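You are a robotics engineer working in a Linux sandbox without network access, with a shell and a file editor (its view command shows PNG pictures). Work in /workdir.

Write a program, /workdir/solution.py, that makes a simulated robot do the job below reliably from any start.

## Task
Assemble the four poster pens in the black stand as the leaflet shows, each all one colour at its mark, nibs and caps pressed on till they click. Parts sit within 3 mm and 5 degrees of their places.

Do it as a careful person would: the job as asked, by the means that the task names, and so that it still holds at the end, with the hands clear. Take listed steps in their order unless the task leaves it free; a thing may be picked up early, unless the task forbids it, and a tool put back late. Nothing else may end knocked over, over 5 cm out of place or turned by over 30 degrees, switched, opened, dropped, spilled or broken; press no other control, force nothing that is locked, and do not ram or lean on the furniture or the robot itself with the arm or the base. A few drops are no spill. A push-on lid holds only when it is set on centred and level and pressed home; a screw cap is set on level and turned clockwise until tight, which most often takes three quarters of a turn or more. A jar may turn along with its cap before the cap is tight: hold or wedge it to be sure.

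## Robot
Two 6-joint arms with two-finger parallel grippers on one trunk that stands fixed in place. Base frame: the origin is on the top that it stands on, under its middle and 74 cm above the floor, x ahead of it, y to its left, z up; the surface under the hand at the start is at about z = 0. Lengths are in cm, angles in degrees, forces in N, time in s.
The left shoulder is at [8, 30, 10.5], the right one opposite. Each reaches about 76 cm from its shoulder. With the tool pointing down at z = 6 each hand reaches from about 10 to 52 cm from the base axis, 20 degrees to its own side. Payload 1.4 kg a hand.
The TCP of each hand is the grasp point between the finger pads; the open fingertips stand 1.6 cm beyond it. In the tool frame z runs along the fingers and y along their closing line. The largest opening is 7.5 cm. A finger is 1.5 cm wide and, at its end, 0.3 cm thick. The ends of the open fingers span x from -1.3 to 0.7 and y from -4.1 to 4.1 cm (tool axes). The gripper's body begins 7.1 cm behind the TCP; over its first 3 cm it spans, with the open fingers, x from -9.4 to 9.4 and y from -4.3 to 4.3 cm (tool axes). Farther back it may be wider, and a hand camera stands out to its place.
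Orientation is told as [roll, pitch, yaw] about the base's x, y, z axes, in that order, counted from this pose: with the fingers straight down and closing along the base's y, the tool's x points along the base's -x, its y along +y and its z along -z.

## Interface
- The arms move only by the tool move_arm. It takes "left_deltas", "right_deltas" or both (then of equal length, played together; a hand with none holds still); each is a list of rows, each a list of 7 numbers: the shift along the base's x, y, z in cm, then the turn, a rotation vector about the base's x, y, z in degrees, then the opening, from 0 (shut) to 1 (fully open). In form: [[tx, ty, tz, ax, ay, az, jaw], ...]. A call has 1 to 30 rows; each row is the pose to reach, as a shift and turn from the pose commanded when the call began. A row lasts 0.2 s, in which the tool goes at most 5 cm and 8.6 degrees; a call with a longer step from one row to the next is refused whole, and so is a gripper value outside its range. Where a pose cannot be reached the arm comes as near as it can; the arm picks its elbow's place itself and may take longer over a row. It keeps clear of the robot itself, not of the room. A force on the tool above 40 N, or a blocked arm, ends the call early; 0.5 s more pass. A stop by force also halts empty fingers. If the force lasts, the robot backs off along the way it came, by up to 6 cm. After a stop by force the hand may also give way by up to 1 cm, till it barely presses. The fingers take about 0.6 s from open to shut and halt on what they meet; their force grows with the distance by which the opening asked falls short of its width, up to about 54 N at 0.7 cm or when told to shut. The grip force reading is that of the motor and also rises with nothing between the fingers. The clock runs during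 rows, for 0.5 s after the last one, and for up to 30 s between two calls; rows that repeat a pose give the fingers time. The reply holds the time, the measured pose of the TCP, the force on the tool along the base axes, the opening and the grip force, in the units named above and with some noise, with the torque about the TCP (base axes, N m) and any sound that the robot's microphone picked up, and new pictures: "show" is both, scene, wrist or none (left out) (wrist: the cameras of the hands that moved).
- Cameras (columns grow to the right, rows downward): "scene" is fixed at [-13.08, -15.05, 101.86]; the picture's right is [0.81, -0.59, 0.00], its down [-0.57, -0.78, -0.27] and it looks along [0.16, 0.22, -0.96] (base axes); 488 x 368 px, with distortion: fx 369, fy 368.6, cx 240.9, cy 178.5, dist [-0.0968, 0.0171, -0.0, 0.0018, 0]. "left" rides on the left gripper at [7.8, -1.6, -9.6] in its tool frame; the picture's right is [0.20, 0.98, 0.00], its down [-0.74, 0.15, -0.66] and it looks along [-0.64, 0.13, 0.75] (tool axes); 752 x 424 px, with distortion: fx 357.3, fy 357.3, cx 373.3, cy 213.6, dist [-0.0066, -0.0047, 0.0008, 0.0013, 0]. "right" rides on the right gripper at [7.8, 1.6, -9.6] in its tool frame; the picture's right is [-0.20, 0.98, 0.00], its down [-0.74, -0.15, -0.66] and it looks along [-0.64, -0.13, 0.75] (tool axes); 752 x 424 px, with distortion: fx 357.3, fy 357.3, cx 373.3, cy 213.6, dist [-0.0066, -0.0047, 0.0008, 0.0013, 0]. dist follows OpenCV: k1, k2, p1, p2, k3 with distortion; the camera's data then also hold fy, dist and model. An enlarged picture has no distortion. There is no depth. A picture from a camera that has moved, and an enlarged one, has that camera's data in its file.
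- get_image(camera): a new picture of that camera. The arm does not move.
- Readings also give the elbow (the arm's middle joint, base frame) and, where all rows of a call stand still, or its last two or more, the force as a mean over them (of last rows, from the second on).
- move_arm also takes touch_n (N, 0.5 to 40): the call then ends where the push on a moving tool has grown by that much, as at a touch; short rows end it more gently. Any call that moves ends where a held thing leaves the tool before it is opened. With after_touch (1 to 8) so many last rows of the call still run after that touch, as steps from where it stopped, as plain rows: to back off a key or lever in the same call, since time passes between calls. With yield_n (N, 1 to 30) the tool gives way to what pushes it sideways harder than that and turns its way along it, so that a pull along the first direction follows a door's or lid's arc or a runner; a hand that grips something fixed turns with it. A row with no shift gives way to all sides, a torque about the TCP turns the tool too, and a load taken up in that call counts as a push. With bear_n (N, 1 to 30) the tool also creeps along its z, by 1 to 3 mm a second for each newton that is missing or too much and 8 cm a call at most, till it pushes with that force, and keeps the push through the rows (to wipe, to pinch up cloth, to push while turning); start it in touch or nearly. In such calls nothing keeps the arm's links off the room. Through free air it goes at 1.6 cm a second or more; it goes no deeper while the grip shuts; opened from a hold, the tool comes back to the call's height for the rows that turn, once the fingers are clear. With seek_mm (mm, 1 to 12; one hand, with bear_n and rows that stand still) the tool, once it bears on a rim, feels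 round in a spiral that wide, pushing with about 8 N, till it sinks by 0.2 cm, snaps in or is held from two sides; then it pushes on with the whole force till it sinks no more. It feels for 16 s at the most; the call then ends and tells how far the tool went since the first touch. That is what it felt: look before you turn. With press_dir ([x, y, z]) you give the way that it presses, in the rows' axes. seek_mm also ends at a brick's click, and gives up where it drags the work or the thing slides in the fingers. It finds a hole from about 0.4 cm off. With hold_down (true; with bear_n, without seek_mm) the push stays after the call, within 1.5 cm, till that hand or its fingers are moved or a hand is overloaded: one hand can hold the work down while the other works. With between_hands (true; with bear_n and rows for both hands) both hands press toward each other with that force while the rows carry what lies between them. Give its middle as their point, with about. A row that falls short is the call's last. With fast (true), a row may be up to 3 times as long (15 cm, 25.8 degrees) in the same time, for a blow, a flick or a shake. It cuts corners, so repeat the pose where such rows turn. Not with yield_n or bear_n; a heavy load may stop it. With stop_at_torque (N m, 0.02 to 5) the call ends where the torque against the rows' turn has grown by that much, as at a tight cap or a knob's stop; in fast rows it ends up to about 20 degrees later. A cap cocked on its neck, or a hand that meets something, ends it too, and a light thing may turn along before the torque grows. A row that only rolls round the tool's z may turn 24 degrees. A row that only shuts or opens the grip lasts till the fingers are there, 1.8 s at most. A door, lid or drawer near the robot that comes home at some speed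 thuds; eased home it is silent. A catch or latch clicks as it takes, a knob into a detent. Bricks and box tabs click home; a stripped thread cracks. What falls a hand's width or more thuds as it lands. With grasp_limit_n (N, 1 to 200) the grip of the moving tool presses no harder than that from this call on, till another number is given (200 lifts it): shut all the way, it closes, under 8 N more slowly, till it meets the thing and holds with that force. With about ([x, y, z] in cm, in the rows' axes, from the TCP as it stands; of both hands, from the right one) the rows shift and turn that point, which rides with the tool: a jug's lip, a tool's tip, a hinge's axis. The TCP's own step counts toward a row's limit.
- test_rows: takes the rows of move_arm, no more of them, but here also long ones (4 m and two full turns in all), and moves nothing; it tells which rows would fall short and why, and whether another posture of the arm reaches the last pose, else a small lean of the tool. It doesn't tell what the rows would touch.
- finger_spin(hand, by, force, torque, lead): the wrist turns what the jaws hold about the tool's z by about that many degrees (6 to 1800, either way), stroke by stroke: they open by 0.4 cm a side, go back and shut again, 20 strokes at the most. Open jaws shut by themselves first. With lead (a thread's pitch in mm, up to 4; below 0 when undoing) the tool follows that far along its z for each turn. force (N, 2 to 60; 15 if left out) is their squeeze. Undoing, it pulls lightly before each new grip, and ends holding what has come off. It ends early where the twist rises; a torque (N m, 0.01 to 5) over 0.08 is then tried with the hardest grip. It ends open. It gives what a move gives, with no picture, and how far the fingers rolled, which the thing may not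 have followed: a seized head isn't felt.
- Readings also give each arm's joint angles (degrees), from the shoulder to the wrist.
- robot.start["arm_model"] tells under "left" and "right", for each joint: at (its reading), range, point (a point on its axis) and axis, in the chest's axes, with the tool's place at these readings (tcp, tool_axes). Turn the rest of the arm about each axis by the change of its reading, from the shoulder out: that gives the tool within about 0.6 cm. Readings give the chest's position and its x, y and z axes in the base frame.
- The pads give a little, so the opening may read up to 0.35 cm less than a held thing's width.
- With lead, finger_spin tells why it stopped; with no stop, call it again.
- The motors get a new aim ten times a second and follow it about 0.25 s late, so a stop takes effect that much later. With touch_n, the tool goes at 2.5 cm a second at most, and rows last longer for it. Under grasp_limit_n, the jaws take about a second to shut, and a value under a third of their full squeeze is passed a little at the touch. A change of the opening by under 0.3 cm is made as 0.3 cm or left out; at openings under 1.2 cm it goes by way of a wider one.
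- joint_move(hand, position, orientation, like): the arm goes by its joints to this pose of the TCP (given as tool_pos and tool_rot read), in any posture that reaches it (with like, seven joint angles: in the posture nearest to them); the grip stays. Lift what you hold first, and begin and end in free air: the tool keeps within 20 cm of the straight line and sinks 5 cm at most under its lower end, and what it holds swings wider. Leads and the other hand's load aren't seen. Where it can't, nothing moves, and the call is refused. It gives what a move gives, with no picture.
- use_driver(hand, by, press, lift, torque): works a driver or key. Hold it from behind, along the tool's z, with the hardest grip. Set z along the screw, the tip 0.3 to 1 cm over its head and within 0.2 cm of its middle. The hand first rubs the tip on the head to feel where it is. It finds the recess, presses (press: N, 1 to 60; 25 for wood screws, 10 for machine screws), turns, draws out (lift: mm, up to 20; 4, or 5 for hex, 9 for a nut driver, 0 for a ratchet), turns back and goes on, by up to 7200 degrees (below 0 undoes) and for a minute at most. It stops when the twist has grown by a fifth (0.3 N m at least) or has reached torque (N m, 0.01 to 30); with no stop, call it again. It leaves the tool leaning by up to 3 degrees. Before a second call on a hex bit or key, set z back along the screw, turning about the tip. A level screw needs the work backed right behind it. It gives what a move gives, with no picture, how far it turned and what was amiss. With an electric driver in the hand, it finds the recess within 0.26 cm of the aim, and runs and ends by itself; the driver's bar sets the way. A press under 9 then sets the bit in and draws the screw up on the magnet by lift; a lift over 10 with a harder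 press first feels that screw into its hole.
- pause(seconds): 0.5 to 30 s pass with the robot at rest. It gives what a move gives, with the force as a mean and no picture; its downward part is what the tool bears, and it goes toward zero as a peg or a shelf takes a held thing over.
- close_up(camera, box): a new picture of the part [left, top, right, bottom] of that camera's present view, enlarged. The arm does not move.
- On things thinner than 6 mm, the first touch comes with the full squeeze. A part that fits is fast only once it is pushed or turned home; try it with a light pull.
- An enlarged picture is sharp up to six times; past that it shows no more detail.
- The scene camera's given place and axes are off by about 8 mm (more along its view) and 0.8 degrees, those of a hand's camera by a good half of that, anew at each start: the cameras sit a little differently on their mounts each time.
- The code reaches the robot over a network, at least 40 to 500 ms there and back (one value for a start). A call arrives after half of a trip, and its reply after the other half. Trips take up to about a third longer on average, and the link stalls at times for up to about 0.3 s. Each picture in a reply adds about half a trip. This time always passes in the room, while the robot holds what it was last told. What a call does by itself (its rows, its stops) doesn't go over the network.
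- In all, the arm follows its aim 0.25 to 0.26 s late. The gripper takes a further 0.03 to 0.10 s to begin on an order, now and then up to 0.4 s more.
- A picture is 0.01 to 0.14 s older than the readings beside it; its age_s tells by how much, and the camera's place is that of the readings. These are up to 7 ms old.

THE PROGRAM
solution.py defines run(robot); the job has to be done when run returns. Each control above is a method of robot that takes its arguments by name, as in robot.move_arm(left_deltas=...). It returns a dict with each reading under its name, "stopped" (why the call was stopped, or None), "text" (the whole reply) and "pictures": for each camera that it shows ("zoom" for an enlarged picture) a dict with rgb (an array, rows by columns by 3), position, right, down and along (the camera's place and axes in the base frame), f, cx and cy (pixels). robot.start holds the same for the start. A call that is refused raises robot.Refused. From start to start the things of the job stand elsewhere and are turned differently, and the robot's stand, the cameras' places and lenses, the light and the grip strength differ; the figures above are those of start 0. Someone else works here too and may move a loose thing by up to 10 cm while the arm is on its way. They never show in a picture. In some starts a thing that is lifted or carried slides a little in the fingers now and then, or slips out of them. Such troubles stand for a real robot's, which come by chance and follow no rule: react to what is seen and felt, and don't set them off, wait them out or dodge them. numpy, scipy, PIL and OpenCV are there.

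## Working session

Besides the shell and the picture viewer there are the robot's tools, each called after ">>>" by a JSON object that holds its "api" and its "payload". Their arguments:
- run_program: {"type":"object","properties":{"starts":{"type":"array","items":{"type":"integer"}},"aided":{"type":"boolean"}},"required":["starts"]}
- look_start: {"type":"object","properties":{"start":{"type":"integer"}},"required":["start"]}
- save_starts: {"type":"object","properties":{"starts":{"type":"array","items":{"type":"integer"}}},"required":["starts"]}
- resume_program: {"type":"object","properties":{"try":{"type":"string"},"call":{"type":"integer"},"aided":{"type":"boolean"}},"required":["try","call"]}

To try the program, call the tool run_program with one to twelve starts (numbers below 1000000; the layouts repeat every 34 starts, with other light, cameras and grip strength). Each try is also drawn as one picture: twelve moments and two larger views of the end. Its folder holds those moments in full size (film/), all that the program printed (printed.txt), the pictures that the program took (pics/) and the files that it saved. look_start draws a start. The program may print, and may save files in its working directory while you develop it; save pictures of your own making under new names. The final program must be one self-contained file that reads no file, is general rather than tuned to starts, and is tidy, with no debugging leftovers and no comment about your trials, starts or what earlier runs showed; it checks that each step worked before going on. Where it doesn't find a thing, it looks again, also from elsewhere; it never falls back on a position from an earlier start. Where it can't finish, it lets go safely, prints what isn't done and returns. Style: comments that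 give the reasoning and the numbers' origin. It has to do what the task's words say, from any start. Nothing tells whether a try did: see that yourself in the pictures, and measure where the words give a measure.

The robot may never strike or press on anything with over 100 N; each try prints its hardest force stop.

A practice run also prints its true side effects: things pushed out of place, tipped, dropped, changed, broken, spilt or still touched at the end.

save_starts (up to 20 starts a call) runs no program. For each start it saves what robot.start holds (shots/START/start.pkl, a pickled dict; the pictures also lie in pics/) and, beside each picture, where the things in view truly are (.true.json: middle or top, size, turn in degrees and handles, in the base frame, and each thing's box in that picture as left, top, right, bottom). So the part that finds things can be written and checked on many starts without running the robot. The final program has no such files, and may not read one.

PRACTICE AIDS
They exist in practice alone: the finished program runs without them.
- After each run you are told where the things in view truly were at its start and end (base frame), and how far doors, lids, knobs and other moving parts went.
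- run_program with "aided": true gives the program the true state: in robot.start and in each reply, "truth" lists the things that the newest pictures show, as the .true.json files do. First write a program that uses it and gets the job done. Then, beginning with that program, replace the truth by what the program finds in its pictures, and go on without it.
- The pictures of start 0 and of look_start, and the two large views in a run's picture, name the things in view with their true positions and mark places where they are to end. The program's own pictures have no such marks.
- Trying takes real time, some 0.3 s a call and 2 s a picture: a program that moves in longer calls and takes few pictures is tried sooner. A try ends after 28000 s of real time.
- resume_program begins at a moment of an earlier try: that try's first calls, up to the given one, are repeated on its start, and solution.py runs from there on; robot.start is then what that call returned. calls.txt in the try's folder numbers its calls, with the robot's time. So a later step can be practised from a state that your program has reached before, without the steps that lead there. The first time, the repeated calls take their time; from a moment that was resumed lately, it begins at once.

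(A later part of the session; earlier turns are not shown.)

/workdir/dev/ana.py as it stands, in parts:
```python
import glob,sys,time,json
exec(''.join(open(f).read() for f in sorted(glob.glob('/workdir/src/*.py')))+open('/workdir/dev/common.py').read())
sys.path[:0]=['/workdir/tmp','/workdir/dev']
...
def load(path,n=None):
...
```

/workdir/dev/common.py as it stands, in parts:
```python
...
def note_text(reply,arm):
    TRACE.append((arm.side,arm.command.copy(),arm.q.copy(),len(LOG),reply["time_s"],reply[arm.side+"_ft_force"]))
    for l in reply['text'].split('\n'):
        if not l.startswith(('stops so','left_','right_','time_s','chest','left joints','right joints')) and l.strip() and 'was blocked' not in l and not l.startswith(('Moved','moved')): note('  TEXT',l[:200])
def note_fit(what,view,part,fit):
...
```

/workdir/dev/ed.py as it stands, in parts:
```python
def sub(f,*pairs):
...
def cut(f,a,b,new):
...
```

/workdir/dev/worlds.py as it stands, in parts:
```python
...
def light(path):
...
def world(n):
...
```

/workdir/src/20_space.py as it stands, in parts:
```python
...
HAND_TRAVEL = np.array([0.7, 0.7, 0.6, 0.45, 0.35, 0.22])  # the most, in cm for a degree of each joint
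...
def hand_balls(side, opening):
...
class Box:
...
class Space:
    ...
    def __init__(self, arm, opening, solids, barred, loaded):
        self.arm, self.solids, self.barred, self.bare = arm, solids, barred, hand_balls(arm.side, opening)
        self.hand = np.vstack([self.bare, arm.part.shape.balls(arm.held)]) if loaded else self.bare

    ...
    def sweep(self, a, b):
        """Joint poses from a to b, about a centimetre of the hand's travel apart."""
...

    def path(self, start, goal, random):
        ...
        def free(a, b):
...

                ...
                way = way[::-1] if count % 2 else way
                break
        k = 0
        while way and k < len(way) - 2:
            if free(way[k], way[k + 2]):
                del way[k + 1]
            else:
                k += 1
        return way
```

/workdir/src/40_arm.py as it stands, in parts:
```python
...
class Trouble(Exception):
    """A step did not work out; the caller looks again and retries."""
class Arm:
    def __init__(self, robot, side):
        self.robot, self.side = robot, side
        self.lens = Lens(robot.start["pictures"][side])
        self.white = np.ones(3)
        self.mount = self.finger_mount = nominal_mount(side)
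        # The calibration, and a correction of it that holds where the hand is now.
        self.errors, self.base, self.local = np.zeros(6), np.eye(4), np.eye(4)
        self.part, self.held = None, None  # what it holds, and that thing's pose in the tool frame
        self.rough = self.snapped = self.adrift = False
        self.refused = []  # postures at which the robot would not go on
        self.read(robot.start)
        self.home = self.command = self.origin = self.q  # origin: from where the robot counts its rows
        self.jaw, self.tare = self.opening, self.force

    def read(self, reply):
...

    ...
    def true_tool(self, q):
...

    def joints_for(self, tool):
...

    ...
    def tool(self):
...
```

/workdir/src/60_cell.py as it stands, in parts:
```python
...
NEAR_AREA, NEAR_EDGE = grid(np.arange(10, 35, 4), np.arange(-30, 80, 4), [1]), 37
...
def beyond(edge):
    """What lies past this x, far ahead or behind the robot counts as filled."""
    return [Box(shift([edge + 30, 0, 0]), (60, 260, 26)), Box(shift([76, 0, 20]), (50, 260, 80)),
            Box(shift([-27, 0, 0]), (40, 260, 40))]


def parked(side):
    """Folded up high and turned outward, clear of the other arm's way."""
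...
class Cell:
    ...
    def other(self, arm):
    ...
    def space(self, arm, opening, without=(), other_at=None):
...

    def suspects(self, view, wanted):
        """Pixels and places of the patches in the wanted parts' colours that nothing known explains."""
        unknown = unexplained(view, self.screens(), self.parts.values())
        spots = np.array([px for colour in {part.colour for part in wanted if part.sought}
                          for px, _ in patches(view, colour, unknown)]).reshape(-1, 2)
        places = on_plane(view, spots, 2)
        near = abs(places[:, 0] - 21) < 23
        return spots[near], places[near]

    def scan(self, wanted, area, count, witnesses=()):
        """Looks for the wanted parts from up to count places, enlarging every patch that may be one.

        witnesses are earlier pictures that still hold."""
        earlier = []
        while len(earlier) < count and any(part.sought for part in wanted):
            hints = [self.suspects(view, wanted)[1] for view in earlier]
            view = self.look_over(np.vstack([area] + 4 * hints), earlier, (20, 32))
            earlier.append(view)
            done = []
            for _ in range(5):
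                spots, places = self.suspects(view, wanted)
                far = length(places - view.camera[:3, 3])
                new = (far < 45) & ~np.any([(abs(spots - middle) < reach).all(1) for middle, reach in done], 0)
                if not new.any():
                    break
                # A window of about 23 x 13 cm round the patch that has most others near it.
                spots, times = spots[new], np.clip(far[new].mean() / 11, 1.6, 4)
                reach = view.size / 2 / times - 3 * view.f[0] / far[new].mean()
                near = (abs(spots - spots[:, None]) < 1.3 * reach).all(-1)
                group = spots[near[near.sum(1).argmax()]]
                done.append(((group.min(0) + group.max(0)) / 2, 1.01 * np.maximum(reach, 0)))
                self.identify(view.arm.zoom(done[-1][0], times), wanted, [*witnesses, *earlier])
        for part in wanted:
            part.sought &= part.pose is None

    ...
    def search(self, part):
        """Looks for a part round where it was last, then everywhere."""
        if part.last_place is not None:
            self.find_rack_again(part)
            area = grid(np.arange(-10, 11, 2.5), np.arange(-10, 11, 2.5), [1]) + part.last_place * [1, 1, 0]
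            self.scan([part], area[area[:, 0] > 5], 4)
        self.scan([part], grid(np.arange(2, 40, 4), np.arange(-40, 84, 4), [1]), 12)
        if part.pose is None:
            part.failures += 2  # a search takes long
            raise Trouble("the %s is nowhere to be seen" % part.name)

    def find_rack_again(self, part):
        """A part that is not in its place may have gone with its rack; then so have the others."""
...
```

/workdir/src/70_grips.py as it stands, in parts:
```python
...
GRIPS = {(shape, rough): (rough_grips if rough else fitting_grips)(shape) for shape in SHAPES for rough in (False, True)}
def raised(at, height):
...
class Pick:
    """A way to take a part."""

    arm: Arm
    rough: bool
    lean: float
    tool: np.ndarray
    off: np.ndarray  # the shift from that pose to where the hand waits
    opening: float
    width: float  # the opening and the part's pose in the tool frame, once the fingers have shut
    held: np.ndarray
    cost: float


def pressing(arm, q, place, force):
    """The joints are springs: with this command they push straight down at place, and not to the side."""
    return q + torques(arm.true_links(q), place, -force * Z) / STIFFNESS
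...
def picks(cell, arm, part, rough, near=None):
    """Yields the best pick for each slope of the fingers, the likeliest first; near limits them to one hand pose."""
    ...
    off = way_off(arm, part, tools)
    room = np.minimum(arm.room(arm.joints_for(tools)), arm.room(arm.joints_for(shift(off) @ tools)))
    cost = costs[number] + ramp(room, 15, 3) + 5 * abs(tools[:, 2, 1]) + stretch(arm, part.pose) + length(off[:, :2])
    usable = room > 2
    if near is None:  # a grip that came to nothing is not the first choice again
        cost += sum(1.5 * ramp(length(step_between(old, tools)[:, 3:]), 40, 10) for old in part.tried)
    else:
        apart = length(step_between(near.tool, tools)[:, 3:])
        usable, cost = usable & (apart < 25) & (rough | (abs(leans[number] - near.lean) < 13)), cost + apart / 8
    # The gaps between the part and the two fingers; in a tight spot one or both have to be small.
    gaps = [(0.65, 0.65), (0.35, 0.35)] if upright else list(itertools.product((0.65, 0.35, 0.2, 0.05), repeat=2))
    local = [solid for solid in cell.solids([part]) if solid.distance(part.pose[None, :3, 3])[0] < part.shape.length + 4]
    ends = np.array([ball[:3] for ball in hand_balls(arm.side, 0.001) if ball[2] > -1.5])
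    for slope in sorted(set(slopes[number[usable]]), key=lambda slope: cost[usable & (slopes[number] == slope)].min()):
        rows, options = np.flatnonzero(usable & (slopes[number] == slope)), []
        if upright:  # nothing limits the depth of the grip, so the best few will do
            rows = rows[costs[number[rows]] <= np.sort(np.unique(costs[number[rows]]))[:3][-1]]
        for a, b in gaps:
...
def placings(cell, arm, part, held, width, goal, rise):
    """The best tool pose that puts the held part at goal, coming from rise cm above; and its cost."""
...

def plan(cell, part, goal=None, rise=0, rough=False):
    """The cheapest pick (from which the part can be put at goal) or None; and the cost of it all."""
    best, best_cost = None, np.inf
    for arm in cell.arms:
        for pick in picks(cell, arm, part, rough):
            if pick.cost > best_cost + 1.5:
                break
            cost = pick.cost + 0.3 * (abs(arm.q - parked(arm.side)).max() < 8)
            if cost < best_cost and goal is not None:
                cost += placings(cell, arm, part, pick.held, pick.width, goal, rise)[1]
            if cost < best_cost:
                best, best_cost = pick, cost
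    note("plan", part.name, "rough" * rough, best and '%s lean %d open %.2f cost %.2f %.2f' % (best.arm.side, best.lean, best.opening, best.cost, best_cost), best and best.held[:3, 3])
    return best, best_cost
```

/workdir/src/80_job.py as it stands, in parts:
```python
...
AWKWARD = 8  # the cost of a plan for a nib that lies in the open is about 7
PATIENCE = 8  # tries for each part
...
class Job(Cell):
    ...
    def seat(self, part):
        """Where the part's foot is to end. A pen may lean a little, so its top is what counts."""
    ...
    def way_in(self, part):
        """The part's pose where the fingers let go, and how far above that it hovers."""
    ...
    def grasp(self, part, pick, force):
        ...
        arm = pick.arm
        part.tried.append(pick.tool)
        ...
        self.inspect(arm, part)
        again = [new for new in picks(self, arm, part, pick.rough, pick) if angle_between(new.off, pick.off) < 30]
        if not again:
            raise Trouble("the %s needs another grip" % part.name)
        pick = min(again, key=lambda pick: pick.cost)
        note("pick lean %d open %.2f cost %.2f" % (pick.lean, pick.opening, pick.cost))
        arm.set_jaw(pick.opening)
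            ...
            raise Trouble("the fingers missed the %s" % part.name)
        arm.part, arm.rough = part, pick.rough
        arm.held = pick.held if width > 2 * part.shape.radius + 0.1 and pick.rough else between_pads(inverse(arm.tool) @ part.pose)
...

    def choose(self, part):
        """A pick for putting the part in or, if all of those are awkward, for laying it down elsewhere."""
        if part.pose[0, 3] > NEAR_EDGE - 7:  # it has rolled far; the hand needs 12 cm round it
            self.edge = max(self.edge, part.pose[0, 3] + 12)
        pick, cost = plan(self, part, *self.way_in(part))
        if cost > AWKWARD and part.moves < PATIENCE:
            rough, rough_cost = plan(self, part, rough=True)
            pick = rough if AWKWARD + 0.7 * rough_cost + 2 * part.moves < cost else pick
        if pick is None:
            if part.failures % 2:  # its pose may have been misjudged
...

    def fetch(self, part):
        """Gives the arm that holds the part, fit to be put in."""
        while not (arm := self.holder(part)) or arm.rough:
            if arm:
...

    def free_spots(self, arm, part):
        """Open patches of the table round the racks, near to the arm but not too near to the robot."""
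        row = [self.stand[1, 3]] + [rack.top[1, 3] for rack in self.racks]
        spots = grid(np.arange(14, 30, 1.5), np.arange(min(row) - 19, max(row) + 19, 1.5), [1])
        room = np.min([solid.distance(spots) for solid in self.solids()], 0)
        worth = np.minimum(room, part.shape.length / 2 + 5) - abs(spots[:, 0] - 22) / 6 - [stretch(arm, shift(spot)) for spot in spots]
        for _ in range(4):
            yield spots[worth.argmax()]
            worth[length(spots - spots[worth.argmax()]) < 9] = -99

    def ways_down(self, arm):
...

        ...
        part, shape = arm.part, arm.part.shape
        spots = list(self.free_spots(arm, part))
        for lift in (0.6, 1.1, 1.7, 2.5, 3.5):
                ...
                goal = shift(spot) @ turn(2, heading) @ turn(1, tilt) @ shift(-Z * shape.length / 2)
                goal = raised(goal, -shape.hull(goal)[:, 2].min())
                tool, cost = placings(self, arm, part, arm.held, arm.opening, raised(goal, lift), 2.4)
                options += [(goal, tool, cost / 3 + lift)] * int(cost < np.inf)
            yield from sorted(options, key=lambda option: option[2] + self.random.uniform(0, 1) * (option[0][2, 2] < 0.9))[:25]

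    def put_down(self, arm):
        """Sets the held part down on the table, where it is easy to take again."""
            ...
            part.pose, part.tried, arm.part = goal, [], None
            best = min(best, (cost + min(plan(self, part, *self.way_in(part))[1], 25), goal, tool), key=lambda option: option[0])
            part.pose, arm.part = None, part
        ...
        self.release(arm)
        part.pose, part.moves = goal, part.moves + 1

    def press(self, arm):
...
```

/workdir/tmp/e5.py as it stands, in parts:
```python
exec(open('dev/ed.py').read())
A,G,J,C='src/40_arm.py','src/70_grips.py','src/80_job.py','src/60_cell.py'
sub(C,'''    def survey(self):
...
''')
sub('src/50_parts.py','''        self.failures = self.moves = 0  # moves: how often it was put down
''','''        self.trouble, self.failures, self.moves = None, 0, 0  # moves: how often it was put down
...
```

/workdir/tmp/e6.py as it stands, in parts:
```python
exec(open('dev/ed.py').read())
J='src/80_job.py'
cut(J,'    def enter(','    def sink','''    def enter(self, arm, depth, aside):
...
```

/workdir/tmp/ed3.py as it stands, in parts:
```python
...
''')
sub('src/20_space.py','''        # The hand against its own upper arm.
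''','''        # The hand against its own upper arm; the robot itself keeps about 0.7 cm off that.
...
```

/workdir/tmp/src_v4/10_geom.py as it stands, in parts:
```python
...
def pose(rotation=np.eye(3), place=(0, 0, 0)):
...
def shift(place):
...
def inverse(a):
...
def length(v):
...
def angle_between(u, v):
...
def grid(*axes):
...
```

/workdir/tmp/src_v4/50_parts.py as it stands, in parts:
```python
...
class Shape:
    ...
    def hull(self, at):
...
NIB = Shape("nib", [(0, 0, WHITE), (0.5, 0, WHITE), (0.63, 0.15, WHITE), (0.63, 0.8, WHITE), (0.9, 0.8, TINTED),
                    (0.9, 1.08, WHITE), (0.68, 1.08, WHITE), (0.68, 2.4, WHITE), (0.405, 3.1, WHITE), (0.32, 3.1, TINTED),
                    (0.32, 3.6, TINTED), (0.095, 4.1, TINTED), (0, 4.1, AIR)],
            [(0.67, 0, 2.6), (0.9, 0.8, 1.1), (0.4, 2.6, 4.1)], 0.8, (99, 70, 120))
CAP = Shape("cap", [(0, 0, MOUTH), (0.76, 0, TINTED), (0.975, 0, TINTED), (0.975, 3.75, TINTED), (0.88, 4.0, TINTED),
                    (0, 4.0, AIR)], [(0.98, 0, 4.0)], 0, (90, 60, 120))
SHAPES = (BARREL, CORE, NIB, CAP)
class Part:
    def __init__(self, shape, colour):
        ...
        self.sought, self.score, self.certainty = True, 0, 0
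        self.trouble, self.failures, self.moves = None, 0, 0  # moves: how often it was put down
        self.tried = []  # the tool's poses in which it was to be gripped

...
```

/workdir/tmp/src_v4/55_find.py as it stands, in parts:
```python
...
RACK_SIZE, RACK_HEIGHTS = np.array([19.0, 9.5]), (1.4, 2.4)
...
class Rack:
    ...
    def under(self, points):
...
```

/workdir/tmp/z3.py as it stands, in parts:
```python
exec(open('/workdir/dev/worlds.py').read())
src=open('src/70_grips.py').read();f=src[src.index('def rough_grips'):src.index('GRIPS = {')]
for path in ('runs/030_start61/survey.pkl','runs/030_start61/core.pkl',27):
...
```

```bash
cd /workdir && L=runs/031_start61/log.txt; for r in 506,516 524,529 531,541 549,550 559,563 582,594 700,709 716,721; do sed -n ${r}p $L | grep -v "^plan\|anchor\|rested\|near \|TROUBLE" | cut -c1-230; echo; done; grep -c "left the tool" runs/0[23]*/log.txt | grep -v ":0"
```

```text
inspect #67 green nib m0.82 f0.93 n164 [10.93 17.51  1.35] tilt 100.6
pick lean 90 open 2.50 cost 2.27
   miss (16 -22 -12) (1 6 9) (-15 14 -18) (-3 6 9) (1 0 -5)
grip 1.74 9.1 [ 0.02 -0.05  0.05]
   miss (8 -18 28) (9 4 -9) (-4 0 5)

put down green nib [23.52 73.9   1.06] [-0.99  0.   -0.16] 8.49 0.6
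  TEXT heard: thud
  TEXT stopped in row 21 (left hand): the held thing left the tool; the commanded pose is now the measured one
STOP [] stopped in row 21 (left hand): the held thing left the tool; the commanded pose is now the measured one [ 76.3   38.16  68.26  64.87  -7.98 102.1 ]
lost green nib [29.34 77.12 25.91]

resync [ 0.12 -0.44  0.02 -0.14 -0.05  0.1 ]
inspect #68 blue nib m0.90 f0.96 n164 [11.55  4.6   1.25] tilt 100.4
pick lean 90 open 2.50 cost 0.50
   miss (-6 18 -22) (6 -6 0) (-1 -8 13) (0 -3 -1)
grip 1.68 14.9 [-0.04 -0.04  0.13]
   miss (6 1 20) (1 -6 10) (3 -12 -6)

put down blue nib [23.52 -8.6   1.06] [-0.99  0.   -0.16] 8.17 0.6
   miss (-2 30 0) (-1 -5 3) (6 8 -37) (4 -2 10) (2 -3 -18) (4 -1 -36) (-4 -15 63) (-1 0 9)

  TEXT heard: thud
  TEXT stopped in row 22 (left hand): the held thing left the tool; the commanded pose is now the measured one
STOP [] stopped in row 22 (left hand): the held thing left the tool; the commanded pose is now the measured one [-61.7  -45.92 145.32  53.52  71.23  62.39]
lost blue nib [25.15 19.   15.75]

inspect #72 blue nib m0.94 f0.97 n171 [26.93  7.31  0.96] tilt 99.5
pick lean -71 open 2.66 cost 7.65
   miss (0 3 -11) (8 0 -11) (-3 0 -4) (7 -5 22) (0 5 3)
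grip 1.23 31.1 [ 0.01 -0.    0.01]
   miss (1 -3 15) (-8 -2 2) (7 -6 6)
  TEXT heard: thud
  TEXT stopped in row 10 (left hand): the held thing left the tool; the commanded pose is now the measured one
STOP [] stopped in row 10 (left hand): the held thing left the tool; the commanded pose is now the measured one [-74.46 -29.46 155.82  63.42  70.55 -79.07]
lost blue nib [28.17  0.1  20.23]

inspect #85 blue nib m0.87 f0.94 n161 [28.26  9.88  1.21] tilt 100.6
pick lean 100 open 3.10 cost 0.50
   miss (-5 -10 -11) (4 1 -1) (4 8 11) (-9 6 0)
grip 1.68 14.8 [ 0.03 -0.02  0.22]
   miss (11 -4 44) (9 -4 -20) (-1 4 10)

put down blue nib [19.75 -9.61  1.06] [ 0.86  0.49 -0.16] 8.36 0.6
  TEXT heard: thud
  TEXT stopped in row 18 (left hand): the held thing left the tool; the commanded pose is now the measured one
STOP [] stopped in row 18 (left hand): the held thing left the tool; the commanded pose is now the measured one [-64.13  34.28  76.51  66.82   0.8   92.44]
lost blue nib [ 33.62 -10.24  21.32]

runs/029_start60/log.txt:2
runs/030_start79/log.txt:2
runs/030_start82/log.txt:2
runs/031_start61/log.txt:8
runs/031_start82/log.txt:2
```

```bash
cd /workdir && L=runs/031_start95/log.txt; sed -n 1985,2024p $L | grep -v "anchor\|rested\|near " | cut -c1-170;  sed -n 2668,2684p $L | cut -c1-170
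```

```text
  TEXT head pan, tilt: [43.3, 54.4]
   miss (-2 8 28)
plan yellow cap  left lean 55 open 3.25 cost 3.37 9.80 [1.87 0.   2.4 ]
plan yellow cap rough right lean 90 open 5.30 cost 0.10 0.40 [-0.1 -2.   0.8]
  TEXT head pan, tilt: [43.3, 54.4]
  TEXT head pan, tilt: [43.3, 54.4]
inspect #104 yellow cap m0.99 f0.99 n118 [23.4  -8.72  0.79] tilt 90.1
   flip yellow cap 1 0.99 0.89 0.99 0.89 0
pick lean 61 open 3.25 cost 3.12
  TEXT head pan, tilt: [43.3, 54.4]
   miss (9 5 5)
  TEXT head pan, tilt: [43.3, 54.4]
   miss (-3 11 -57)
  TEXT head pan, tilt: [43.3, 54.4]
   miss (-4 6 10)
  TEXT head pan, tilt: [43.3, 54.4]
   miss (-2 -13 13)
  TEXT head pan, tilt: [43.3, 54.4]
   miss (3 2 -22)
  TEXT head pan, tilt: [43.3, 54.4]
   miss (9 7 22)
  TEXT head pan, tilt: [43.3, 54.4]
   miss (-6 2 19)
  TEXT head pan, tilt: [43.3, 54.4]
   miss (-2 -1 18)
  TEXT head pan, tilt: [43.3, 54.4]
grip 1.86 26.7 [-0.   -0.13  0.12]
  TEXT head pan, tilt: [43.3, 54.4]
   miss (-2 -2 21)
  TEXT head pan, tilt: [43.3, 54.4]
   miss (-2 -10 13)
  TEXT head pan, tilt: [43.3, 54.4]
   miss (2 3 -2)
TROUBLE the hand has no room to put the yellow cap in 
  TEXT head pan, tilt: [43.3, 54.4]
TROUBLE the hand has no room to put the yellow cap in 
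  TEXT head pan, tilt: [43.3, 54.4]
plan yellow cap  left lean 55 open 3.25 cost 3.62 10.94 [1.87 0.   2.4 ]
   miss (-3 1 -12)
  TEXT head pan, tilt: [43.3, 54.4]
   miss (9 -11 11)
  TEXT head pan, tilt: [43.3, 54.4]
   miss (8 -5 -6)
  TEXT head pan, tilt: [43.3, 54.4]
   miss (3 -9 -25)
  TEXT head pan, tilt: [43.3, 54.4]
  TEXT head pan, tilt: [43.3, 54.4]
   miss (2 -3 53)
  TEXT head pan, tilt: [43.3, 54.4]
   miss (-3 2 -3)
plan yellow cap  None None
TROUBLE there is no grip for the yellow cap 
plan yellow cap  None None
TROUBLE there is no grip for the yellow cap 
STAGE DONE cap (957, 2118.5)
```

```bash
cd /workdir && python3 - <<'E'
import glob,re,collections
C=collections.Counter()
for f in sorted(glob.glob('runs/0[23]*/log.txt')):
    L=open(f).read().split('\n');g=pk=None
    for i,l in enumerate(L):
        if l.startswith('inspect'): name=l.split()[3]
        if l.startswith('pick'): pk=l
        if l.startswith('grip'): g=l;C[name]+=1;gi=i
        if l.startswith('lost'):
            nxt=next((x for x in L[i:] if x.startswith(('seen','inspect')) and ' '.join(l.split()[1:3]) in x and float(x.split()[4][1:])>.6),'')
            print(f[5:17],l,'|',pk[5:14],g[:15],'|',[x[:40] for x in L[gi:i] if x.startswith('STOP')][-1:],nxt[nxt.find('['):])
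print(C)
E
grep -h "head pan" runs/031*/log.txt | sort | uniq -c | sort -rn | head -3; cat runs/031_start61/calls.txt | sed -n 600,603p | cut -c1-200; python3 - <<'E'
import pickle,glob
s=pickle.load(open(sorted(glob.glob('/workdir/shots/*/start.pkl'))[0],'rb'))
print([ (t['name'],t['centre'],t['size']) for t in s.get('truth',[]) if 'pen ' not in t['name'] and 'core' not in t['name']])
E
```

```text
029_start60/ lost red barrel [20.8  32.55 13.05] | lean 13 o grip 1.73 30.4  | ['STOP [] stopped in row 3 (left hand): th'] [21.46 33.1   0.67] tilt 0.4
030_start79/ lost red nib [ 16.78 -22.2    3.04] | lean 90 o grip 3.8 10.9 [ | ['STOP [] stopped in row 3 (right hand): t'] [ 14.03 -20.     1.57] tilt 101.4
030_start82/ lost yellow nib [ 26.18 -26.95   5.75] | lean 79 o grip 1.27 32.6  | ['STOP [] stopped in row 8 (right hand): t'] [ 37.71 -33.75   0.86] tilt 97.8
031_start61/ lost green nib [29.34 77.12 25.91] | lean 90 o grip 1.74 9.1 [ | ['STOP [] stopped in row 21 (left hand): t'] 
031_start61/ lost blue nib [25.15 19.   15.75] | lean 73 o grip 1.22 30.2  | ['STOP [] stopped in row 22 (left hand): t'] [27.17  7.44  1.05] tilt 98.6
031_start61/ lost blue nib [28.17  0.1  20.23] | lean -71  grip 1.23 31.1  | ['STOP [] stopped in row 10 (left hand): t'] [28.43  9.79  0.88] tilt 97.0
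031_start61/ lost blue nib [ 33.62 -10.24  21.32] | lean 100  grip 1.68 14.8  | ['STOP [] stopped in row 18 (left hand): t'] [17.65 -6.75  1.12] tilt 97.7
031_start82/ lost yellow nib [ 21.29 -29.47   3.74] | lean 100  grip 1.68 13.3  | ['STOP [] stopped in row 3 (right hand): t'] [ 14.31 -32.8    1.25] tilt 102.3
Counter({'nib': 188, 'cap': 166, 'barrel': 92, 'core': 87})
    973   TEXT head pan, tilt: [43.3, 54.4]
600 1028.0 s move_arm
601 1029.0 s move_arm
602 1030.1 s move_arm
603 1031.0 s move_arm
[]
```

View /workdir/runs/031_start61/film.png

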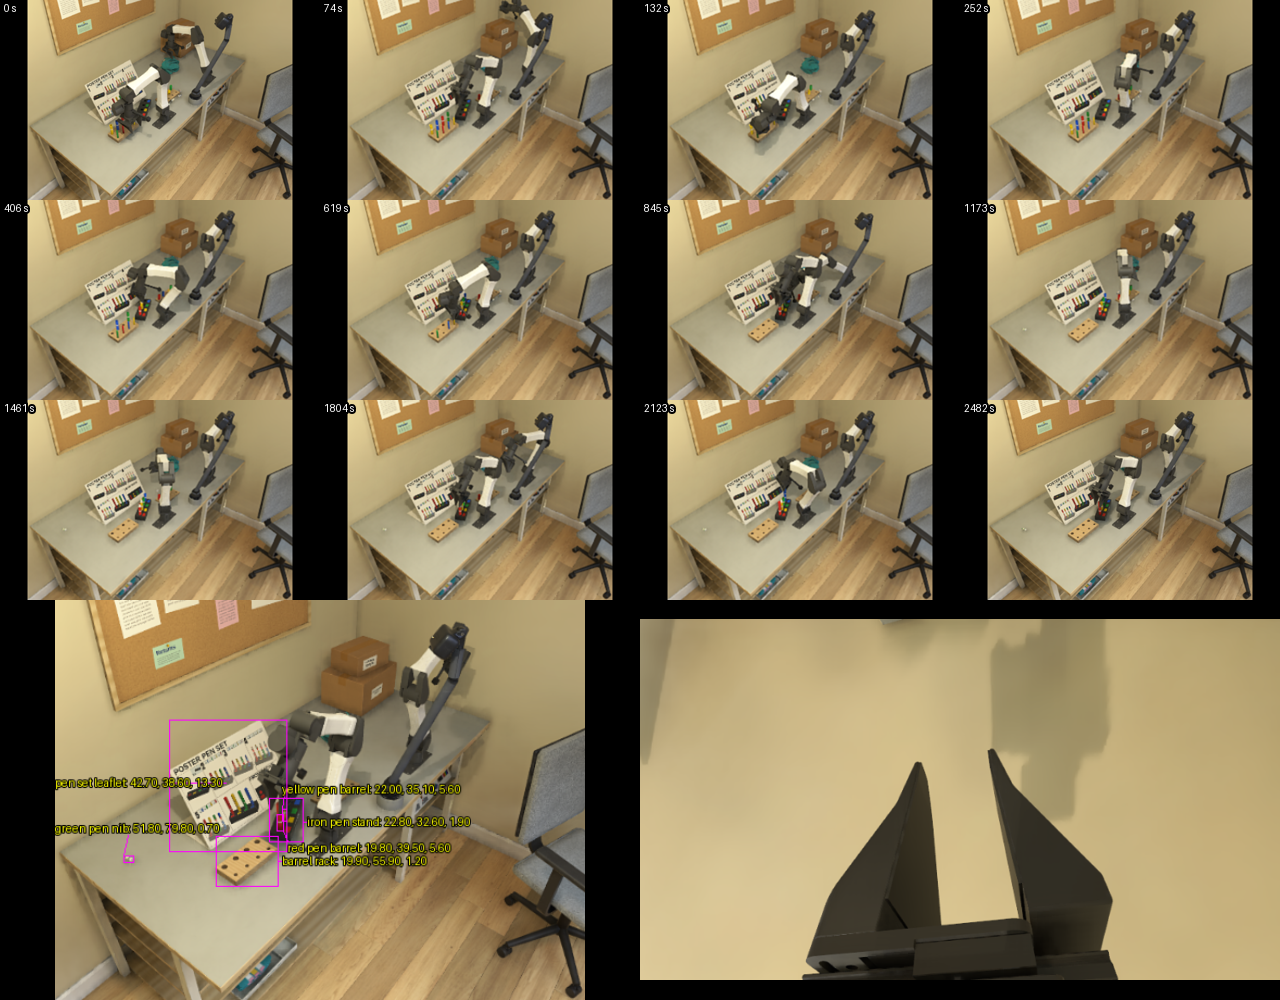

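```bash
cd /workdir && python3 - <<'E'
import glob,re,collections,numpy as np
R=collections.defaultdict(list);B=collections.defaultdict(list)
for f in sorted(glob.glob('runs/02[89]*/log.txt')+glob.glob('runs/03*/log.txt')):
    L=open(f).read().split('\n');g=None
    for i,l in enumerate(L):
        if l.startswith('inspect'): name=l.split()[3]
        if l.startswith('pick'): lean=int(l.split()[2])
        if l.startswith('grip'): g=l
        if l.startswith('   moved in hand') and g:
            v=np.array(l.split('[')[1].split(']')[0].split(),float);g=None
            R[name,abs(lean)>36].append(v)
            if np.linalg.norm(v[:3])>.45 or abs(v[4])>6: B[f[5:17]].append('%s%d:%s'%(name[:3],lean,np.round(v[[0,2,4]],1)))
for k in sorted(R): v=np.array(R[k]);print(k,len(v),np.round(np.median(v,0),2),np.round(np.percentile(abs(v),90,axis=0),2))
for k in B: print(k,' '.join(B[k]))
E
```

```text
('barrel', False) 76 [-0.04  0.01 -0.01 -0.15  0.79  0.  ] [0.12 0.08 0.12 0.56 1.03 0.  ]
('cap', False) 33 [ 0.01  0.02  0.03  0.   -0.11  0.  ] [0.15 0.05 0.11 0.42 0.74 0.  ]
('cap', True) 66 [ 0.04 -0.06  0.02 -0.18 -0.52  0.  ] [0.25 0.2  0.18 0.96 3.13 0.01]
('core', False) 75 [ 0.    0.02  0.02 -0.04  0.1   0.  ] [0.12 0.07 0.12 0.38 0.62 0.  ]
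('core', True) 1 [ 0.06 -0.04 -0.02  0.01  0.39  0.  ] [0.06 0.04 0.02 0.01 0.39 0.  ]
('nib', False) 30 [-0.02  0.02  0.04  0.2  -0.98  0.  ] [0.11 0.04 0.09 0.37 1.23 0.  ]
('nib', True) 65 [-0.01 -0.02 -0.01 -0.16  0.18  0.  ] [0.16 0.17 0.11 0.58 1.08 0.  ]
029_start45/ cap79:[ 0.8  0.2 -5.8]
029_start60/ bar13:[-0.6 -0.2  5.4]
031_start39/ cap85:[ 0.5  0.2 -5.5] cap-47:[-1.   0.4 17.1] cap-47:[-1.4 -0.8 16.4]
```

```bash
cd /workdir && cat > tmp/c4.py <<'E'
exec(open('/workdir/dev/worlds.py').read())
def table(cell,p):
    goal,rise=cell.way_in(p);grips,leans,widths,costs=GRIPS[p.shape,False]
    for a in cell.arms:
        row=[]
        for L in np.unique(leans):
            if abs(L)<45: continue
            k=np.flatnonzero(leans==L);k=k[costs[k].argmin()]
            t,c=placings(cell,a,p,inverse(grips[k]),widths[k],goal,rise);row.append('%d:%.1f'%(L,c) if t is not None and c<99 else '%d:-'%L)
        print('  ',a.side,' '.join(row))
for path in ('runs/031_start95/nib.pkl','runs/031_start95/cap.pkl','runs/031_start61/nib.pkl'):
    cell=light(path);p=cell.parts[CAP,1]
    for a in cell.arms: a.q=parked(a.side)
    print(path,cell.seat(p),[(np.round(a.errors,1),a.base[:3,3]) for a in cell.arms][1]);table(cell,p)
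cell=light('runs/031_start95/core.pkl');p=cell.parts[NIB,1]
for a in cell.arms: a.q=parked(a.side)
for c in range(4): print('nib',c,cell.seat(cell.parts[NIB,c]));table(cell,cell.parts[NIB,c])
E
python3 tmp/c4.py
```

```text
runs/031_start95/nib.pkl [21.36 35.55 10.54] (array([ 0.2,  0.6, -0.5, -0.1,  0.4, -0.5]), array([-0.29,  0.  , -0.44]))
   left -89:- -83:- -77:- -71:- -65:- -59:- -53:- -47:- 49:3.9 55:6.4 61:- 67:- 73:- 79:- 85:- 91:-
   right -89:- -83:- -77:- -71:- -65:- -59:- -53:- -47:- 49:- 55:- 61:10.5 67:5.7 73:6.0 79:5.6 85:7.7 91:-
runs/031_start95/cap.pkl [21.36 35.55 10.54] (array([ 0.2,  0.6, -0.5, -0.1,  0.4, -0.5]), array([-0.29,  0.  , -0.44]))
   left -89:- -83:- -77:- -71:- -65:- -59:- -53:- -47:- 49:- 55:6.4 61:- 67:- 73:- 79:- 85:- 91:-
   right -89:- -83:- -77:- -71:- -65:- -59:- -53:- -47:- 49:- 55:- 61:- 67:- 73:- 79:- 85:- 91:-
runs/031_start61/nib.pkl [21.37 35.38 10.65] (array([ 0.3,  0.6, -0.3, -0.1,  0.4, -0.4]), array([-0.19,  0.02, -0.29]))
   left -89:- -83:- -77:- -71:- -65:- -59:- -53:- -47:- 49:3.9 55:6.2 61:- 67:- 73:- 79:- 85:- 91:-
   right -89:- -83:- -77:- -71:- -65:- -59:- -53:- -47:- 49:- 55:- 61:6.1 67:2.8 73:2.8 79:2.9 85:3.4 91:3.6
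nib 0 [19.17 39.95  9.47]
   left -83:- -77:- -71:- -65:- -59:- -53:- -47:- 49:1.2 55:3.1 61:- 67:- 73:- 79:- 85:- 91:-
   right -83:- -77:- -71:- -65:- -59:- -53:- -47:- 49:- 55:- 61:- 67:- 73:3.2 79:3.8 85:4.4 91:6.1
nib 1 [21.45 35.51  9.46]
   left -83:- -77:- -71:- -65:- -59:- -53:- -47:- 49:1.3 55:1.9 61:5.2 67:- 73:- 79:- 85:- 91:-
   right -83:- -77:- -71:- -65:- -59:- -53:- -47:- 49:- 55:- 61:2.9 67:2.8 73:3.1 79:3.6 85:4.1 91:6.2
nib 2 [23.67 31.05  9.5 ]
   left -83:- -77:- -71:4.9 -65:4.2 -59:4.1 -53:2.2 -47:2.6 49:0.9 55:1.3 61:1.9 67:1.6 73:6.1 79:- 85:- 91:-
   right -83:- -77:- -71:- -65:- -59:- -53:- -47:- 49:- 55:2.6 61:2.6 67:2.6 73:2.8 79:2.8 85:3.2 91:5.0
nib 3 [25.93 26.46  9.45]
   left -83:- -77:4.7 -71:2.0 -65:1.3 -59:0.8 -53:0.8 -47:1.0 49:0.5 55:0.6 61:0.7 67:1.4 73:2.1 79:- 85:- 91:-
   right -83:- -77:- -71:- -65:- -59:- -53:- -47:- 49:2.2 55:2.2 61:2.2 67:2.4 73:2.5 79:2.5 85:2.7 91:5.5
```

```bash
cd /workdir && python3 - <<'E'
exec(open('dev/ed.py').read())
sub('src/70_grips.py','''def plan(cell, part, goal=None, rise=0, rough=False):
    """The cheapest pick (from which the part can be put at goal) or None; and the cost of it all."""
    best, best_cost = None, np.inf
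    for arm in cell.arms:
        for pick in picks(cell, arm, part, rough):
            if pick.cost > best_cost + 1.5:
                break
            cost = pick.cost + 0.3 * (abs(arm.q - parked(arm.side)).max() < 8)
''','''def plan(cell, part, goal=None, rise=0, rough=False, near=None):
    """The cheapest pick (from which the part can be put at goal) or None; and the cost of it all."""
    best, best_cost = None, np.inf
    for arm in [near.arm] if near else cell.arms:
        for pick in picks(cell, arm, part, rough, near):
            if pick.cost > best_cost + 1.5:
                break
            # If one arm's move of the part was not enough, the other arm may reach a better spot.
            cost = pick.cost + 0.3 * (abs(arm.q - parked(arm.side)).max() < 8) + 2 * (rough and arm is part.mover)
''','''        usable, cost = usable & (apart < 25) & (rough | (abs(leans[number] - near.lean) < 13)), cost + apart / 8
''','''        usable &= (apart < 25) & (rough | (abs(leans[number] - near.lean) < 13)) & (angle_between(off, near.off) < 30)
        cost += apart / 8
''')
sub('src/50_parts.py','''        self.trouble, self.failures, self.moves = None, 0, 0  # moves: how often it was put down
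''','''        self.trouble, self.failures = None, 0
        self.moves, self.mover = 0, None  # how often it was put down, and by which arm last
''')
sub('src/80_job.py','''        again = [new for new in picks(self, arm, part, pick.rough, pick) if angle_between(new.off, pick.off) < 30]
        if not again:
            raise Trouble("the %s needs another grip" % part.name)
        pick = min(again, key=lambda pick: pick.cost)
''','''        onward = () if pick.rough or part.fitted else self.way_in(part)
        pick = plan(self, part, *onward, rough=pick.rough, near=pick)[0]
        if pick is None:
            raise Trouble("the %s needs another grip" % part.name)
''','''        """Open patches of the table round the racks, near to the arm but not too near to the robot."""
''','''        """Open patches of the table round the racks, near to the arm but not too near to the robot.

        Also the top of the tall rack, once that is empty: up there the hand can come in 12 degrees flatter."""
        loose = np.vstack([other.shape.hull(other.pose) for other in self.parts.values() if other.pose is not None])
        yield from (rack.top[:3, 3] for rack in self.racks if rack.height == RACK_HEIGHTS[1] and not rack.under(loose).any())
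''','''            yield spots[worth.argmax()]
''','''            yield spots[worth.argmax()] - Z
''','''                goal = raised(goal, -shape.hull(goal)[:, 2].min())
''','''                goal = raised(goal, spot[2] - shape.hull(goal)[:, 2].min())
''','''                options += [(goal, tool, cost / 3 + lift)] * int(cost < np.inf)
            yield from sorted(options, key=lambda option: option[2] + self.random.uniform(0, 1) * (option[0][2, 2] < 0.9))[:25]
''','''                cost = cost / 3 + lift + length(spot - arm.tool[:3, 3]) / 60
                options += [(cost + self.random.uniform(0, 1.5) * (tilt > 0) - spot[2] / 4, goal, tool, cost)] * int(cost < np.inf)
            yield from [option[1:] for option in sorted(options, key=lambda option: option[0])[:30]]
''','''        part.pose, part.moves = goal, part.moves + 1
''','''        part.pose, part.moves, part.mover = goal, part.moves + 1, arm
''','''        if part.pose[0, 3] > NEAR_EDGE - 7:  # it has rolled far; the hand needs 12 cm round it
            self.edge = max(self.edge, part.pose[0, 3] + 12)
''','''        if part.pose[0, 3] > NEAR_EDGE - 7:  # it has rolled far, and the hand needs room round it
            self.edge = max(self.edge, part.pose[0, 3] + 10)
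''')
sub('src/60_cell.py','Box(shift([76, 0, 20]), (50, 260, 80))','Box(shift([max(edge, 51) + 25, 0, 20]), (50, 260, 80))',
'''    def suspects(self, view, wanted):''','''    def suspects(self, view, wanted, area):''',
'''near = abs(places[:, 0] - 21) < 23''','''near = (places[:, 0] > -2) & (places[:, 0] < area[:, 0].max() + 10)''',
'self.suspects(view, wanted)[1]','self.suspects(view, wanted, area)[1]','= self.suspects(view, wanted)','= self.suspects(view, wanted, area)',
'''        if part.last_place is not None:
            self.find_rack_again(part)
            area = grid(np.arange(-10, 11, 2.5), np.arange(-10, 11, 2.5), [1]) + part.last_place * [1, 1, 0]
            self.scan([part], area[area[:, 0] > 5], 4)
        self.scan([part], grid(np.arange(2, 40, 4), np.arange(-40, 84, 4), [1]), 12)
''','''        if part.last_place is not None:
            self.find_rack_again(part)
            for reach, count in ((10, 4), (25, 8)):  # a dropped part bounces and rolls some 10 to 25 cm
                area = grid(*[np.linspace(-reach, reach, 11)] * 2, [1]) + part.last_place * [1, 1, 0]
                self.scan([part], area[area[:, 0] > 2], count)
        self.scan([part], grid(np.arange(2, 40, 4), np.arange(-40, 84, 4), [1]), 12)
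        self.scan([part], grid(np.arange(-2, 56, 5), np.arange(-65, 96, 5), [1]), 10)
''')
sub('src/20_space.py','''            else:
                k += 1
        return way
''','''            else:
                k += 1
        if way and len(way) > 2 and self.hand is not self.bare:  # a taut way is low, and a part may drop
            way = list(np.vstack([np.linspace(a, b, 3)[:-1] for a, b in zip(way, way[1:])] + [goal]))
            for share, k in itertools.product((1, 0.6, 0.6, 0.3), range(1, len(way) - 1)):
                new = way[k] + share * ((way[k - 1] + way[k + 1]) / 2 - way[k])
                way[k] = new if free(way[k - 1], new) and free(new, way[k + 1]) else way[k]
        return way
''')
sub('dev/common.py',"'chest',","'chest','head pan',")
E
cat tmp/p8.py
```

```text
exec(open('/workdir/dev/worlds.py').read())
C=dict(rn=(NIB,0),yn=(NIB,1),gn=(NIB,2),bn=(NIB,3),rc=(CAP,0),yc=(CAP,1),gc=(CAP,2),bc=(CAP,3),ro=(CORE,0))
class Stop(Exception): pass
for t in sys.argv[1:]:
    n,k=t.split(':');cell=world(int(n));part=cell.parts[C[k]];t0=time.process_time()
    for q in cell.parts.values():
        if SHAPES.index(q.shape)<SHAPES.index(part.shape): q.pose=shift(cell.seat(q));q.fitted=True
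    pk=cell.choose(part);arm=pk.arm;arm.q=arm.joints_for(shift(pk.off)@pk.tool);arm.part=part;arm.held=pk.held;arm.opening=pk.width-.1;arm.rough=pk.rough;part.pose=None;n0=len(LOG)
    def go(a,goal):
        w=cell.space(a,a.opening).path(a.q,goal,cell.random);print(t,pk.arm.side,pk.rough,pk.lean,'|',[l.split()[-4-l.endswith(']')*0] if 0 else l.split('cost')[1].split()[1] if 'cost' in l else '-' for l in LOG[n0:-1]],LOG[-1][9:],'way',w and len(w),'%ds'%(time.process_time()-t0));raise Stop
    cell.go=go
    try: cell.put_down(arm)
    except Stop: pass
    except Trouble as e: print(t,e)
```

```bash
cd /workdir && cat > tmp/c5.py <<'E'
exec(open('/workdir/dev/worlds.py').read())
class Stop(Exception): pass
def chain(cell,part):
    s=''
    for _ in range(5):
        try: pk=cell.choose(part)
        except Trouble: return s+'NOGRIP',False
        arm=pk.arm
        for a in cell.arms: a.q=parked(a.side)
        arm.q=arm.joints_for(shift(pk.off)@pk.tool)
        if not pk.rough:
            c=placings(cell,arm,part,pk.held,pk.width,*cell.way_in(part))[1]
            s+='%s%d %.1f+%.1f'%(arm.side[0],pk.lean,pk.cost,c)
            return (s if part.moves or pk.cost+c>7 else ''),True
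        arm.part=part;arm.held=pk.held;arm.opening=pk.width-.1;part.pose=None;s+='R%s%d(%.1f)'%(arm.side[0],pk.lean,pk.cost)
        def go(a,goal):
            w=cell.space(a,a.opening).path(a.q,goal,cell.random)
            if w is None: raise Trouble('NOWAY')
            a.q=goal;top=max(a.true_tool(np.linspace(x,y,10))[:,2,3].max() for x,y in zip(w,w[1:]));cell.top=top
        cell.go=go;arm.slide=lambda *a,**k:None
        def release(a): a.part=None
        cell.release=release
        try: cell.put_down(arm)
        except Trouble as e: return s+str(e),False
        s+='^%d>(%d,%d%s%s) '%(cell.top,*part.pose[:2,3],' rack'*int(part.pose[2,3]>2.2),' up'*int(part.pose[2,2]>.9))
    return s+'LOOP',False
for t in sys.argv[1:]:
    n=int(t);cell=world(n%34);t0=time.process_time();row=[]
    if n>=34:
        r=np.random.default_rng(n);S=shift([*r.normal(size=2)*.5,0])
        for a in cell.arms: a.base=S@a.base
    for shape in SHAPES:
        left=[cell.parts[shape,c] for c in range(4)];seen=set()
        left.sort(key=lambda p:p.pose[2,2]<.9)
        while left:
            p=left.pop(0)
            if p.pose[2,2]<.9:
                s,ok=chain(cell,p)
                if s=='NOGRIP' and p not in seen: seen.add(p);left.append(p);continue
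                if s: row.append('%s%s:%s'%(p.name[0],shape.name[:3],s))
            for a in cell.arms: a.part=None
            p.pose=shift(cell.seat(p));p.fitted=True
    print(n,'%ds'%(time.process_time()-t0),' | '.join(row),flush=True)
E
export OMP_NUM_THREADS=1; (timeout 560 python3 tmp/c5.py 27 9 6 > tmp/c5a.txt 2>&1 &) ; timeout 560 python3 tmp/c5.py 61 21 18 14 > tmp/c5b.txt 2>&1; cat tmp/c5a.txt tmp/c5b.txt
```

```text
27 64s rnib:r73 4.1+3.3 | ynib:Rl110(5.7)^6>(19,-8) r85 4.9+4.2 | gnib:Rl90(1.6)^17>(21,55 rack) l67 4.0+1.7 | bnib:Rl90(0.2)^31>(21,54 rack) l67 4.0+1.4 | ycap:Rl90(0.2)^35>(18,57 rack) l55 2.5+5.8
9 38s ynib:l43 7.1+0.5 | gnib:Rl90(7.0)^17>(29,0) l67 5.0+1.4 | bnib:l-65 7.5+1.4
6 25s gnib:Rl-90(4.2)^26>(23,53) l67 4.3+2.0 | rcap:Rr90(3.4)^20>(19,-29) r79 2.5+1.9 | gcap:r-65 3.2+3.9
61 76s rnib:r73 4.1+3.3 | ynib:Rl110(5.7)^23>(21,54 rack) l61 5.0+3.2 | gnib:Rl90(1.8)^10>(21,55 rack) l67 4.0+1.8 | bnib:Rl90(0.2)^19>(21,54 rack) l67 4.0+1.6 | ycap:Rl90(0.2)^30>(18,57 rack) l49 3.2+8.0
21 53s rnib:Rl70(1.6)^7>(23,-9) r73 4.5+4.4 | gnib:Rl-100(1.8)^17>(17,57 rack) l-47 4.7+2.3 | gcap:Rl90(0.5)^42>(20,54 rack) l43 3.5+2.4
18 25s ynib:Rl100(2.4)^12>(23,1) l67 4.4+2.3 | rcap:Rl90(0.1)^12>(17,66 rack) l61 3.7+2.3
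14 33s rnib:Rr90(6.1)^6>(30,-23) r-59 5.4+1.5 | ynib:Rr100(0.4)^10>(20,-28) r79 4.0+1.5 | rcap:Rr130(2.4)^6>(29,-26) r85 2.7+1.1 | gcap:Rr110(0.9)^6>(27,-25) r91 3.0+2.9
```

```bash
cd /workdir && python3 - <<'E'
exec(open('dev/ed.py').read())
cut('src/20_space.py','        if way and len(way) > 2 and self.hand',None,'''        return self.lowered(way, free) if way and self.loaded else way

    def lowered(self, way, free):
        """The way pulled taut and down: the lower a part is when it drops, the less far it bounces."""
        way = np.vstack([self.sweep(a, b)[:-1:8] for a, b in zip(way, way[1:])] + way[-1:])
        level = self.arm.true_tool(way[[0, -1]])[:, 2, 3].max()

        def worth(three):
            return -length(np.diff(three, axis=0) * HAND_TRAVEL).sum() - 0.5 * max(self.arm.true_tool(three[1])[2, 3], level)

        for _, k in itertools.product(range(6), range(1, len(way) - 1)):
            taut = (way[k - 1] + way[k + 1]) / 2
            sunk = [self.arm.joints_for(shift(-3 * Z) @ self.arm.true_tool(q)) for q in (taut, way[k])]
            for new in (sunk[0], taut, sunk[1]):
                if worth([way[k - 1], new, way[k + 1]]) > worth(way[k - 1:k + 2]) + 0.1 and free(way[k - 1], new) and free(new, way[k + 1]):
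                    way[k] = new
                    break
        return list(way)
''')
sub('src/20_space.py','''        self.arm, self.solids, self.barred, self.bare = arm, solids, barred, hand_balls(arm.side, opening)
''','''        self.arm, self.solids, self.barred, self.loaded = arm, solids, barred, loaded
        self.bare = hand_balls(arm.side, opening)
''')
sub('src/70_grips.py','''    cost: float

''','''    cost: float
    onward: tuple = ()  # the goal for which it was planned, and from how far above it is reached
    interim: bool = False  # the part is only to be put down elsewhere

''','''def plan(cell, part, goal=None, rise=0, rough=False, near=None):
    """The cheapest pick (from which the part can be put at goal) or None; and the cost of it all."""''','''def plan(cell, part, onward=(), rough=False, near=None):
    """The cheapest pick (from which the part can go onward) or None; and the cost of it all."""''',
'''            if cost < best_cost and goal is not None:
                cost += placings(cell, arm, part, pick.held, pick.width, goal, rise)[1]
            if cost < best_cost:
                best, best_cost = pick, cost
''','''            if cost < best_cost and onward:
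                cost += placings(cell, arm, part, pick.held, pick.width, *onward)[1]
            if cost < best_cost:
                best, best_cost = dataclasses.replace(pick, onward=onward), cost
''')
sub('src/40_arm.py','self.rough = self.snapped','self.interim = self.snapped')
sub('src/80_job.py','''        onward = () if pick.rough or part.fitted else self.way_in(part)
        pick = plan(self, part, *onward, rough=pick.rough, near=pick)[0]
''','''        arm.interim = pick.interim
        pick = plan(self, part, pick.onward, pick.rough, pick)[0]
''','arm.part, arm.rough = part, pick.rough','arm.part = part','or arm.rough:','or arm.interim:',
'''        pick, cost = plan(self, part, *self.way_in(part))
        if cost > AWKWARD and part.moves < PATIENCE:
            rough, rough_cost = plan(self, part, rough=True)
            pick = rough if AWKWARD + 0.7 * rough_cost + 2 * part.moves < cost else pick
''','''        pick, cost = plan(self, part, self.way_in(part))
        if cost > AWKWARD and part.moves < PATIENCE:
            rough, rough_cost = plan(self, part, rough=True)
            options = [(rough, AWKWARD + 0.7 * rough_cost + 2 * part.moves)]
            if part.shape is CAP and part.pose[2, 2] < 0.9:  # stood up, it can be taken from above
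                options += [plan(self, part, (shift(top + 0.6 * Z), 2.4)) for top in self.pedestals(part)]
            interim, interim_cost = min(options, key=lambda option: option[1])
            pick = dataclasses.replace(interim, interim=True) if interim_cost < cost else pick
''','plan(self, part, *self.way_in(part))[1]','plan(self, part, self.way_in(part))[1]',
'''    def free_spots(self, arm, part):
        """Open patches of the table round the racks, near to the arm but not too near to the robot.

        Also the top of the tall rack, once that is empty: up there the hand can come in 12 degrees flatter."""
        loose = np.vstack([other.shape.hull(other.pose) for other in self.parts.values() if other.pose is not None])
        yield from (rack.top[:3, 3] for rack in self.racks if rack.height == RACK_HEIGHTS[1] and not rack.under(loose).any())
''','''    def pedestals(self, part):
        """The top of the tall rack, once that is empty: up there the hand can lean 12 degrees more."""
        others = [other.shape.hull(other.pose) for other in self.parts.values() if other.pose is not None and other is not part]
        return [rack.top[:3, 3] for rack in self.racks
                if rack.height == RACK_HEIGHTS[1] and not any(rack.under(hull).any() for hull in others)]

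    def free_spots(self, arm, part):
        """Open patches of the table round the racks, near to the arm but not too near to the robot."""
''','spots = list(self.free_spots(arm, part))','spots = [*self.pedestals(part), *self.free_spots(arm, part)]')
sub('tmp/c5.py','if not pk.rough:','if not pk.interim:',"s+='R%s%d(%.1f)'%(arm","s+='%s%s%d(%.1f)'%('R' if pk.rough else 'S',arm")
E
export OMP_NUM_THREADS=1; (timeout 560 python3 tmp/c5.py 27 9 6 95 > tmp/c5a.txt 2>&1 &) ; timeout 560 python3 tmp/c5.py 61 21 18 55 > tmp/c5b.txt 2>&1; cat tmp/c5a.txt tmp/c5b.txt
```

```text
27 76s rnib:r73 4.1+3.3 | ynib:Rl110(5.7)^7>(19,-8) r85 4.9+4.2 | gnib:Rl90(1.6)^17>(21,55 rack) l67 4.0+1.7 | bnib:Rl90(0.2)^36>(21,54 rack) l67 4.0+1.4 | ycap:Rl90(0.2)^32>(18,57 rack) Sl55(2.5)^8>(19,55 rack up) l19 0.3+1.4
9 40s ynib:l43 7.1+0.5 | gnib:Rl90(7.0)^17>(29,0) l67 5.0+1.4 | bnib:l-65 7.5+1.4
6 31s gnib:Rl-90(4.2)^25>(23,53) l67 4.3+2.0 | rcap:Rr90(3.4)^18>(19,-29) r79 2.5+1.9 | gcap:r-65 3.2+3.9
95 68s rnib:r73 4.1+3.3 | ynib:Rl110(5.7)^7>(19,-8) r85 4.9+4.2 | gnib:Rl90(1.6)^17>(21,55 rack) l67 4.0+1.6 | bnib:Rl90(0.2)^36>(21,54 rack) l67 4.0+1.5 | ycap:Rl90(0.2)^32>(18,57 rack) l55 2.5+5.2
61 91s rnib:r73 4.1+3.3 | ynib:Rl110(5.7)^23>(21,54 rack) l61 5.0+3.2 | gnib:Rl90(1.8)^12>(21,55 rack) l67 4.0+1.8 | bnib:Rl90(0.2)^17>(21,54 rack) l67 4.0+1.6 | ycap:Rl90(0.2)^27>(18,57 rack) Sl55(2.5)^8>(19,55 rack up) l25 0.5+1.3
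21 57s rnib:Rl70(1.6)^7>(23,-9) r73 4.5+4.4 | gnib:Rl-100(1.8)^17>(17,57 rack) l-47 4.7+2.3 | gcap:Rl90(0.5)^43>(20,54 rack) l43 3.5+2.4
18 29s ynib:Rl100(2.4)^6>(23,1) l67 4.4+2.3 | rcap:Rl90(0.1)^12>(17,66 rack) l61 3.7+2.3
55 49s rnib:Rl70(1.6)^8>(23,-9) r73 4.3+4.6 | gnib:Rl-100(2.1)^23>(17,57 rack) l-47 4.7+2.2 | gcap:Rl90(0.5)^28>(20,54 rack) l43 3.7+2.2
```

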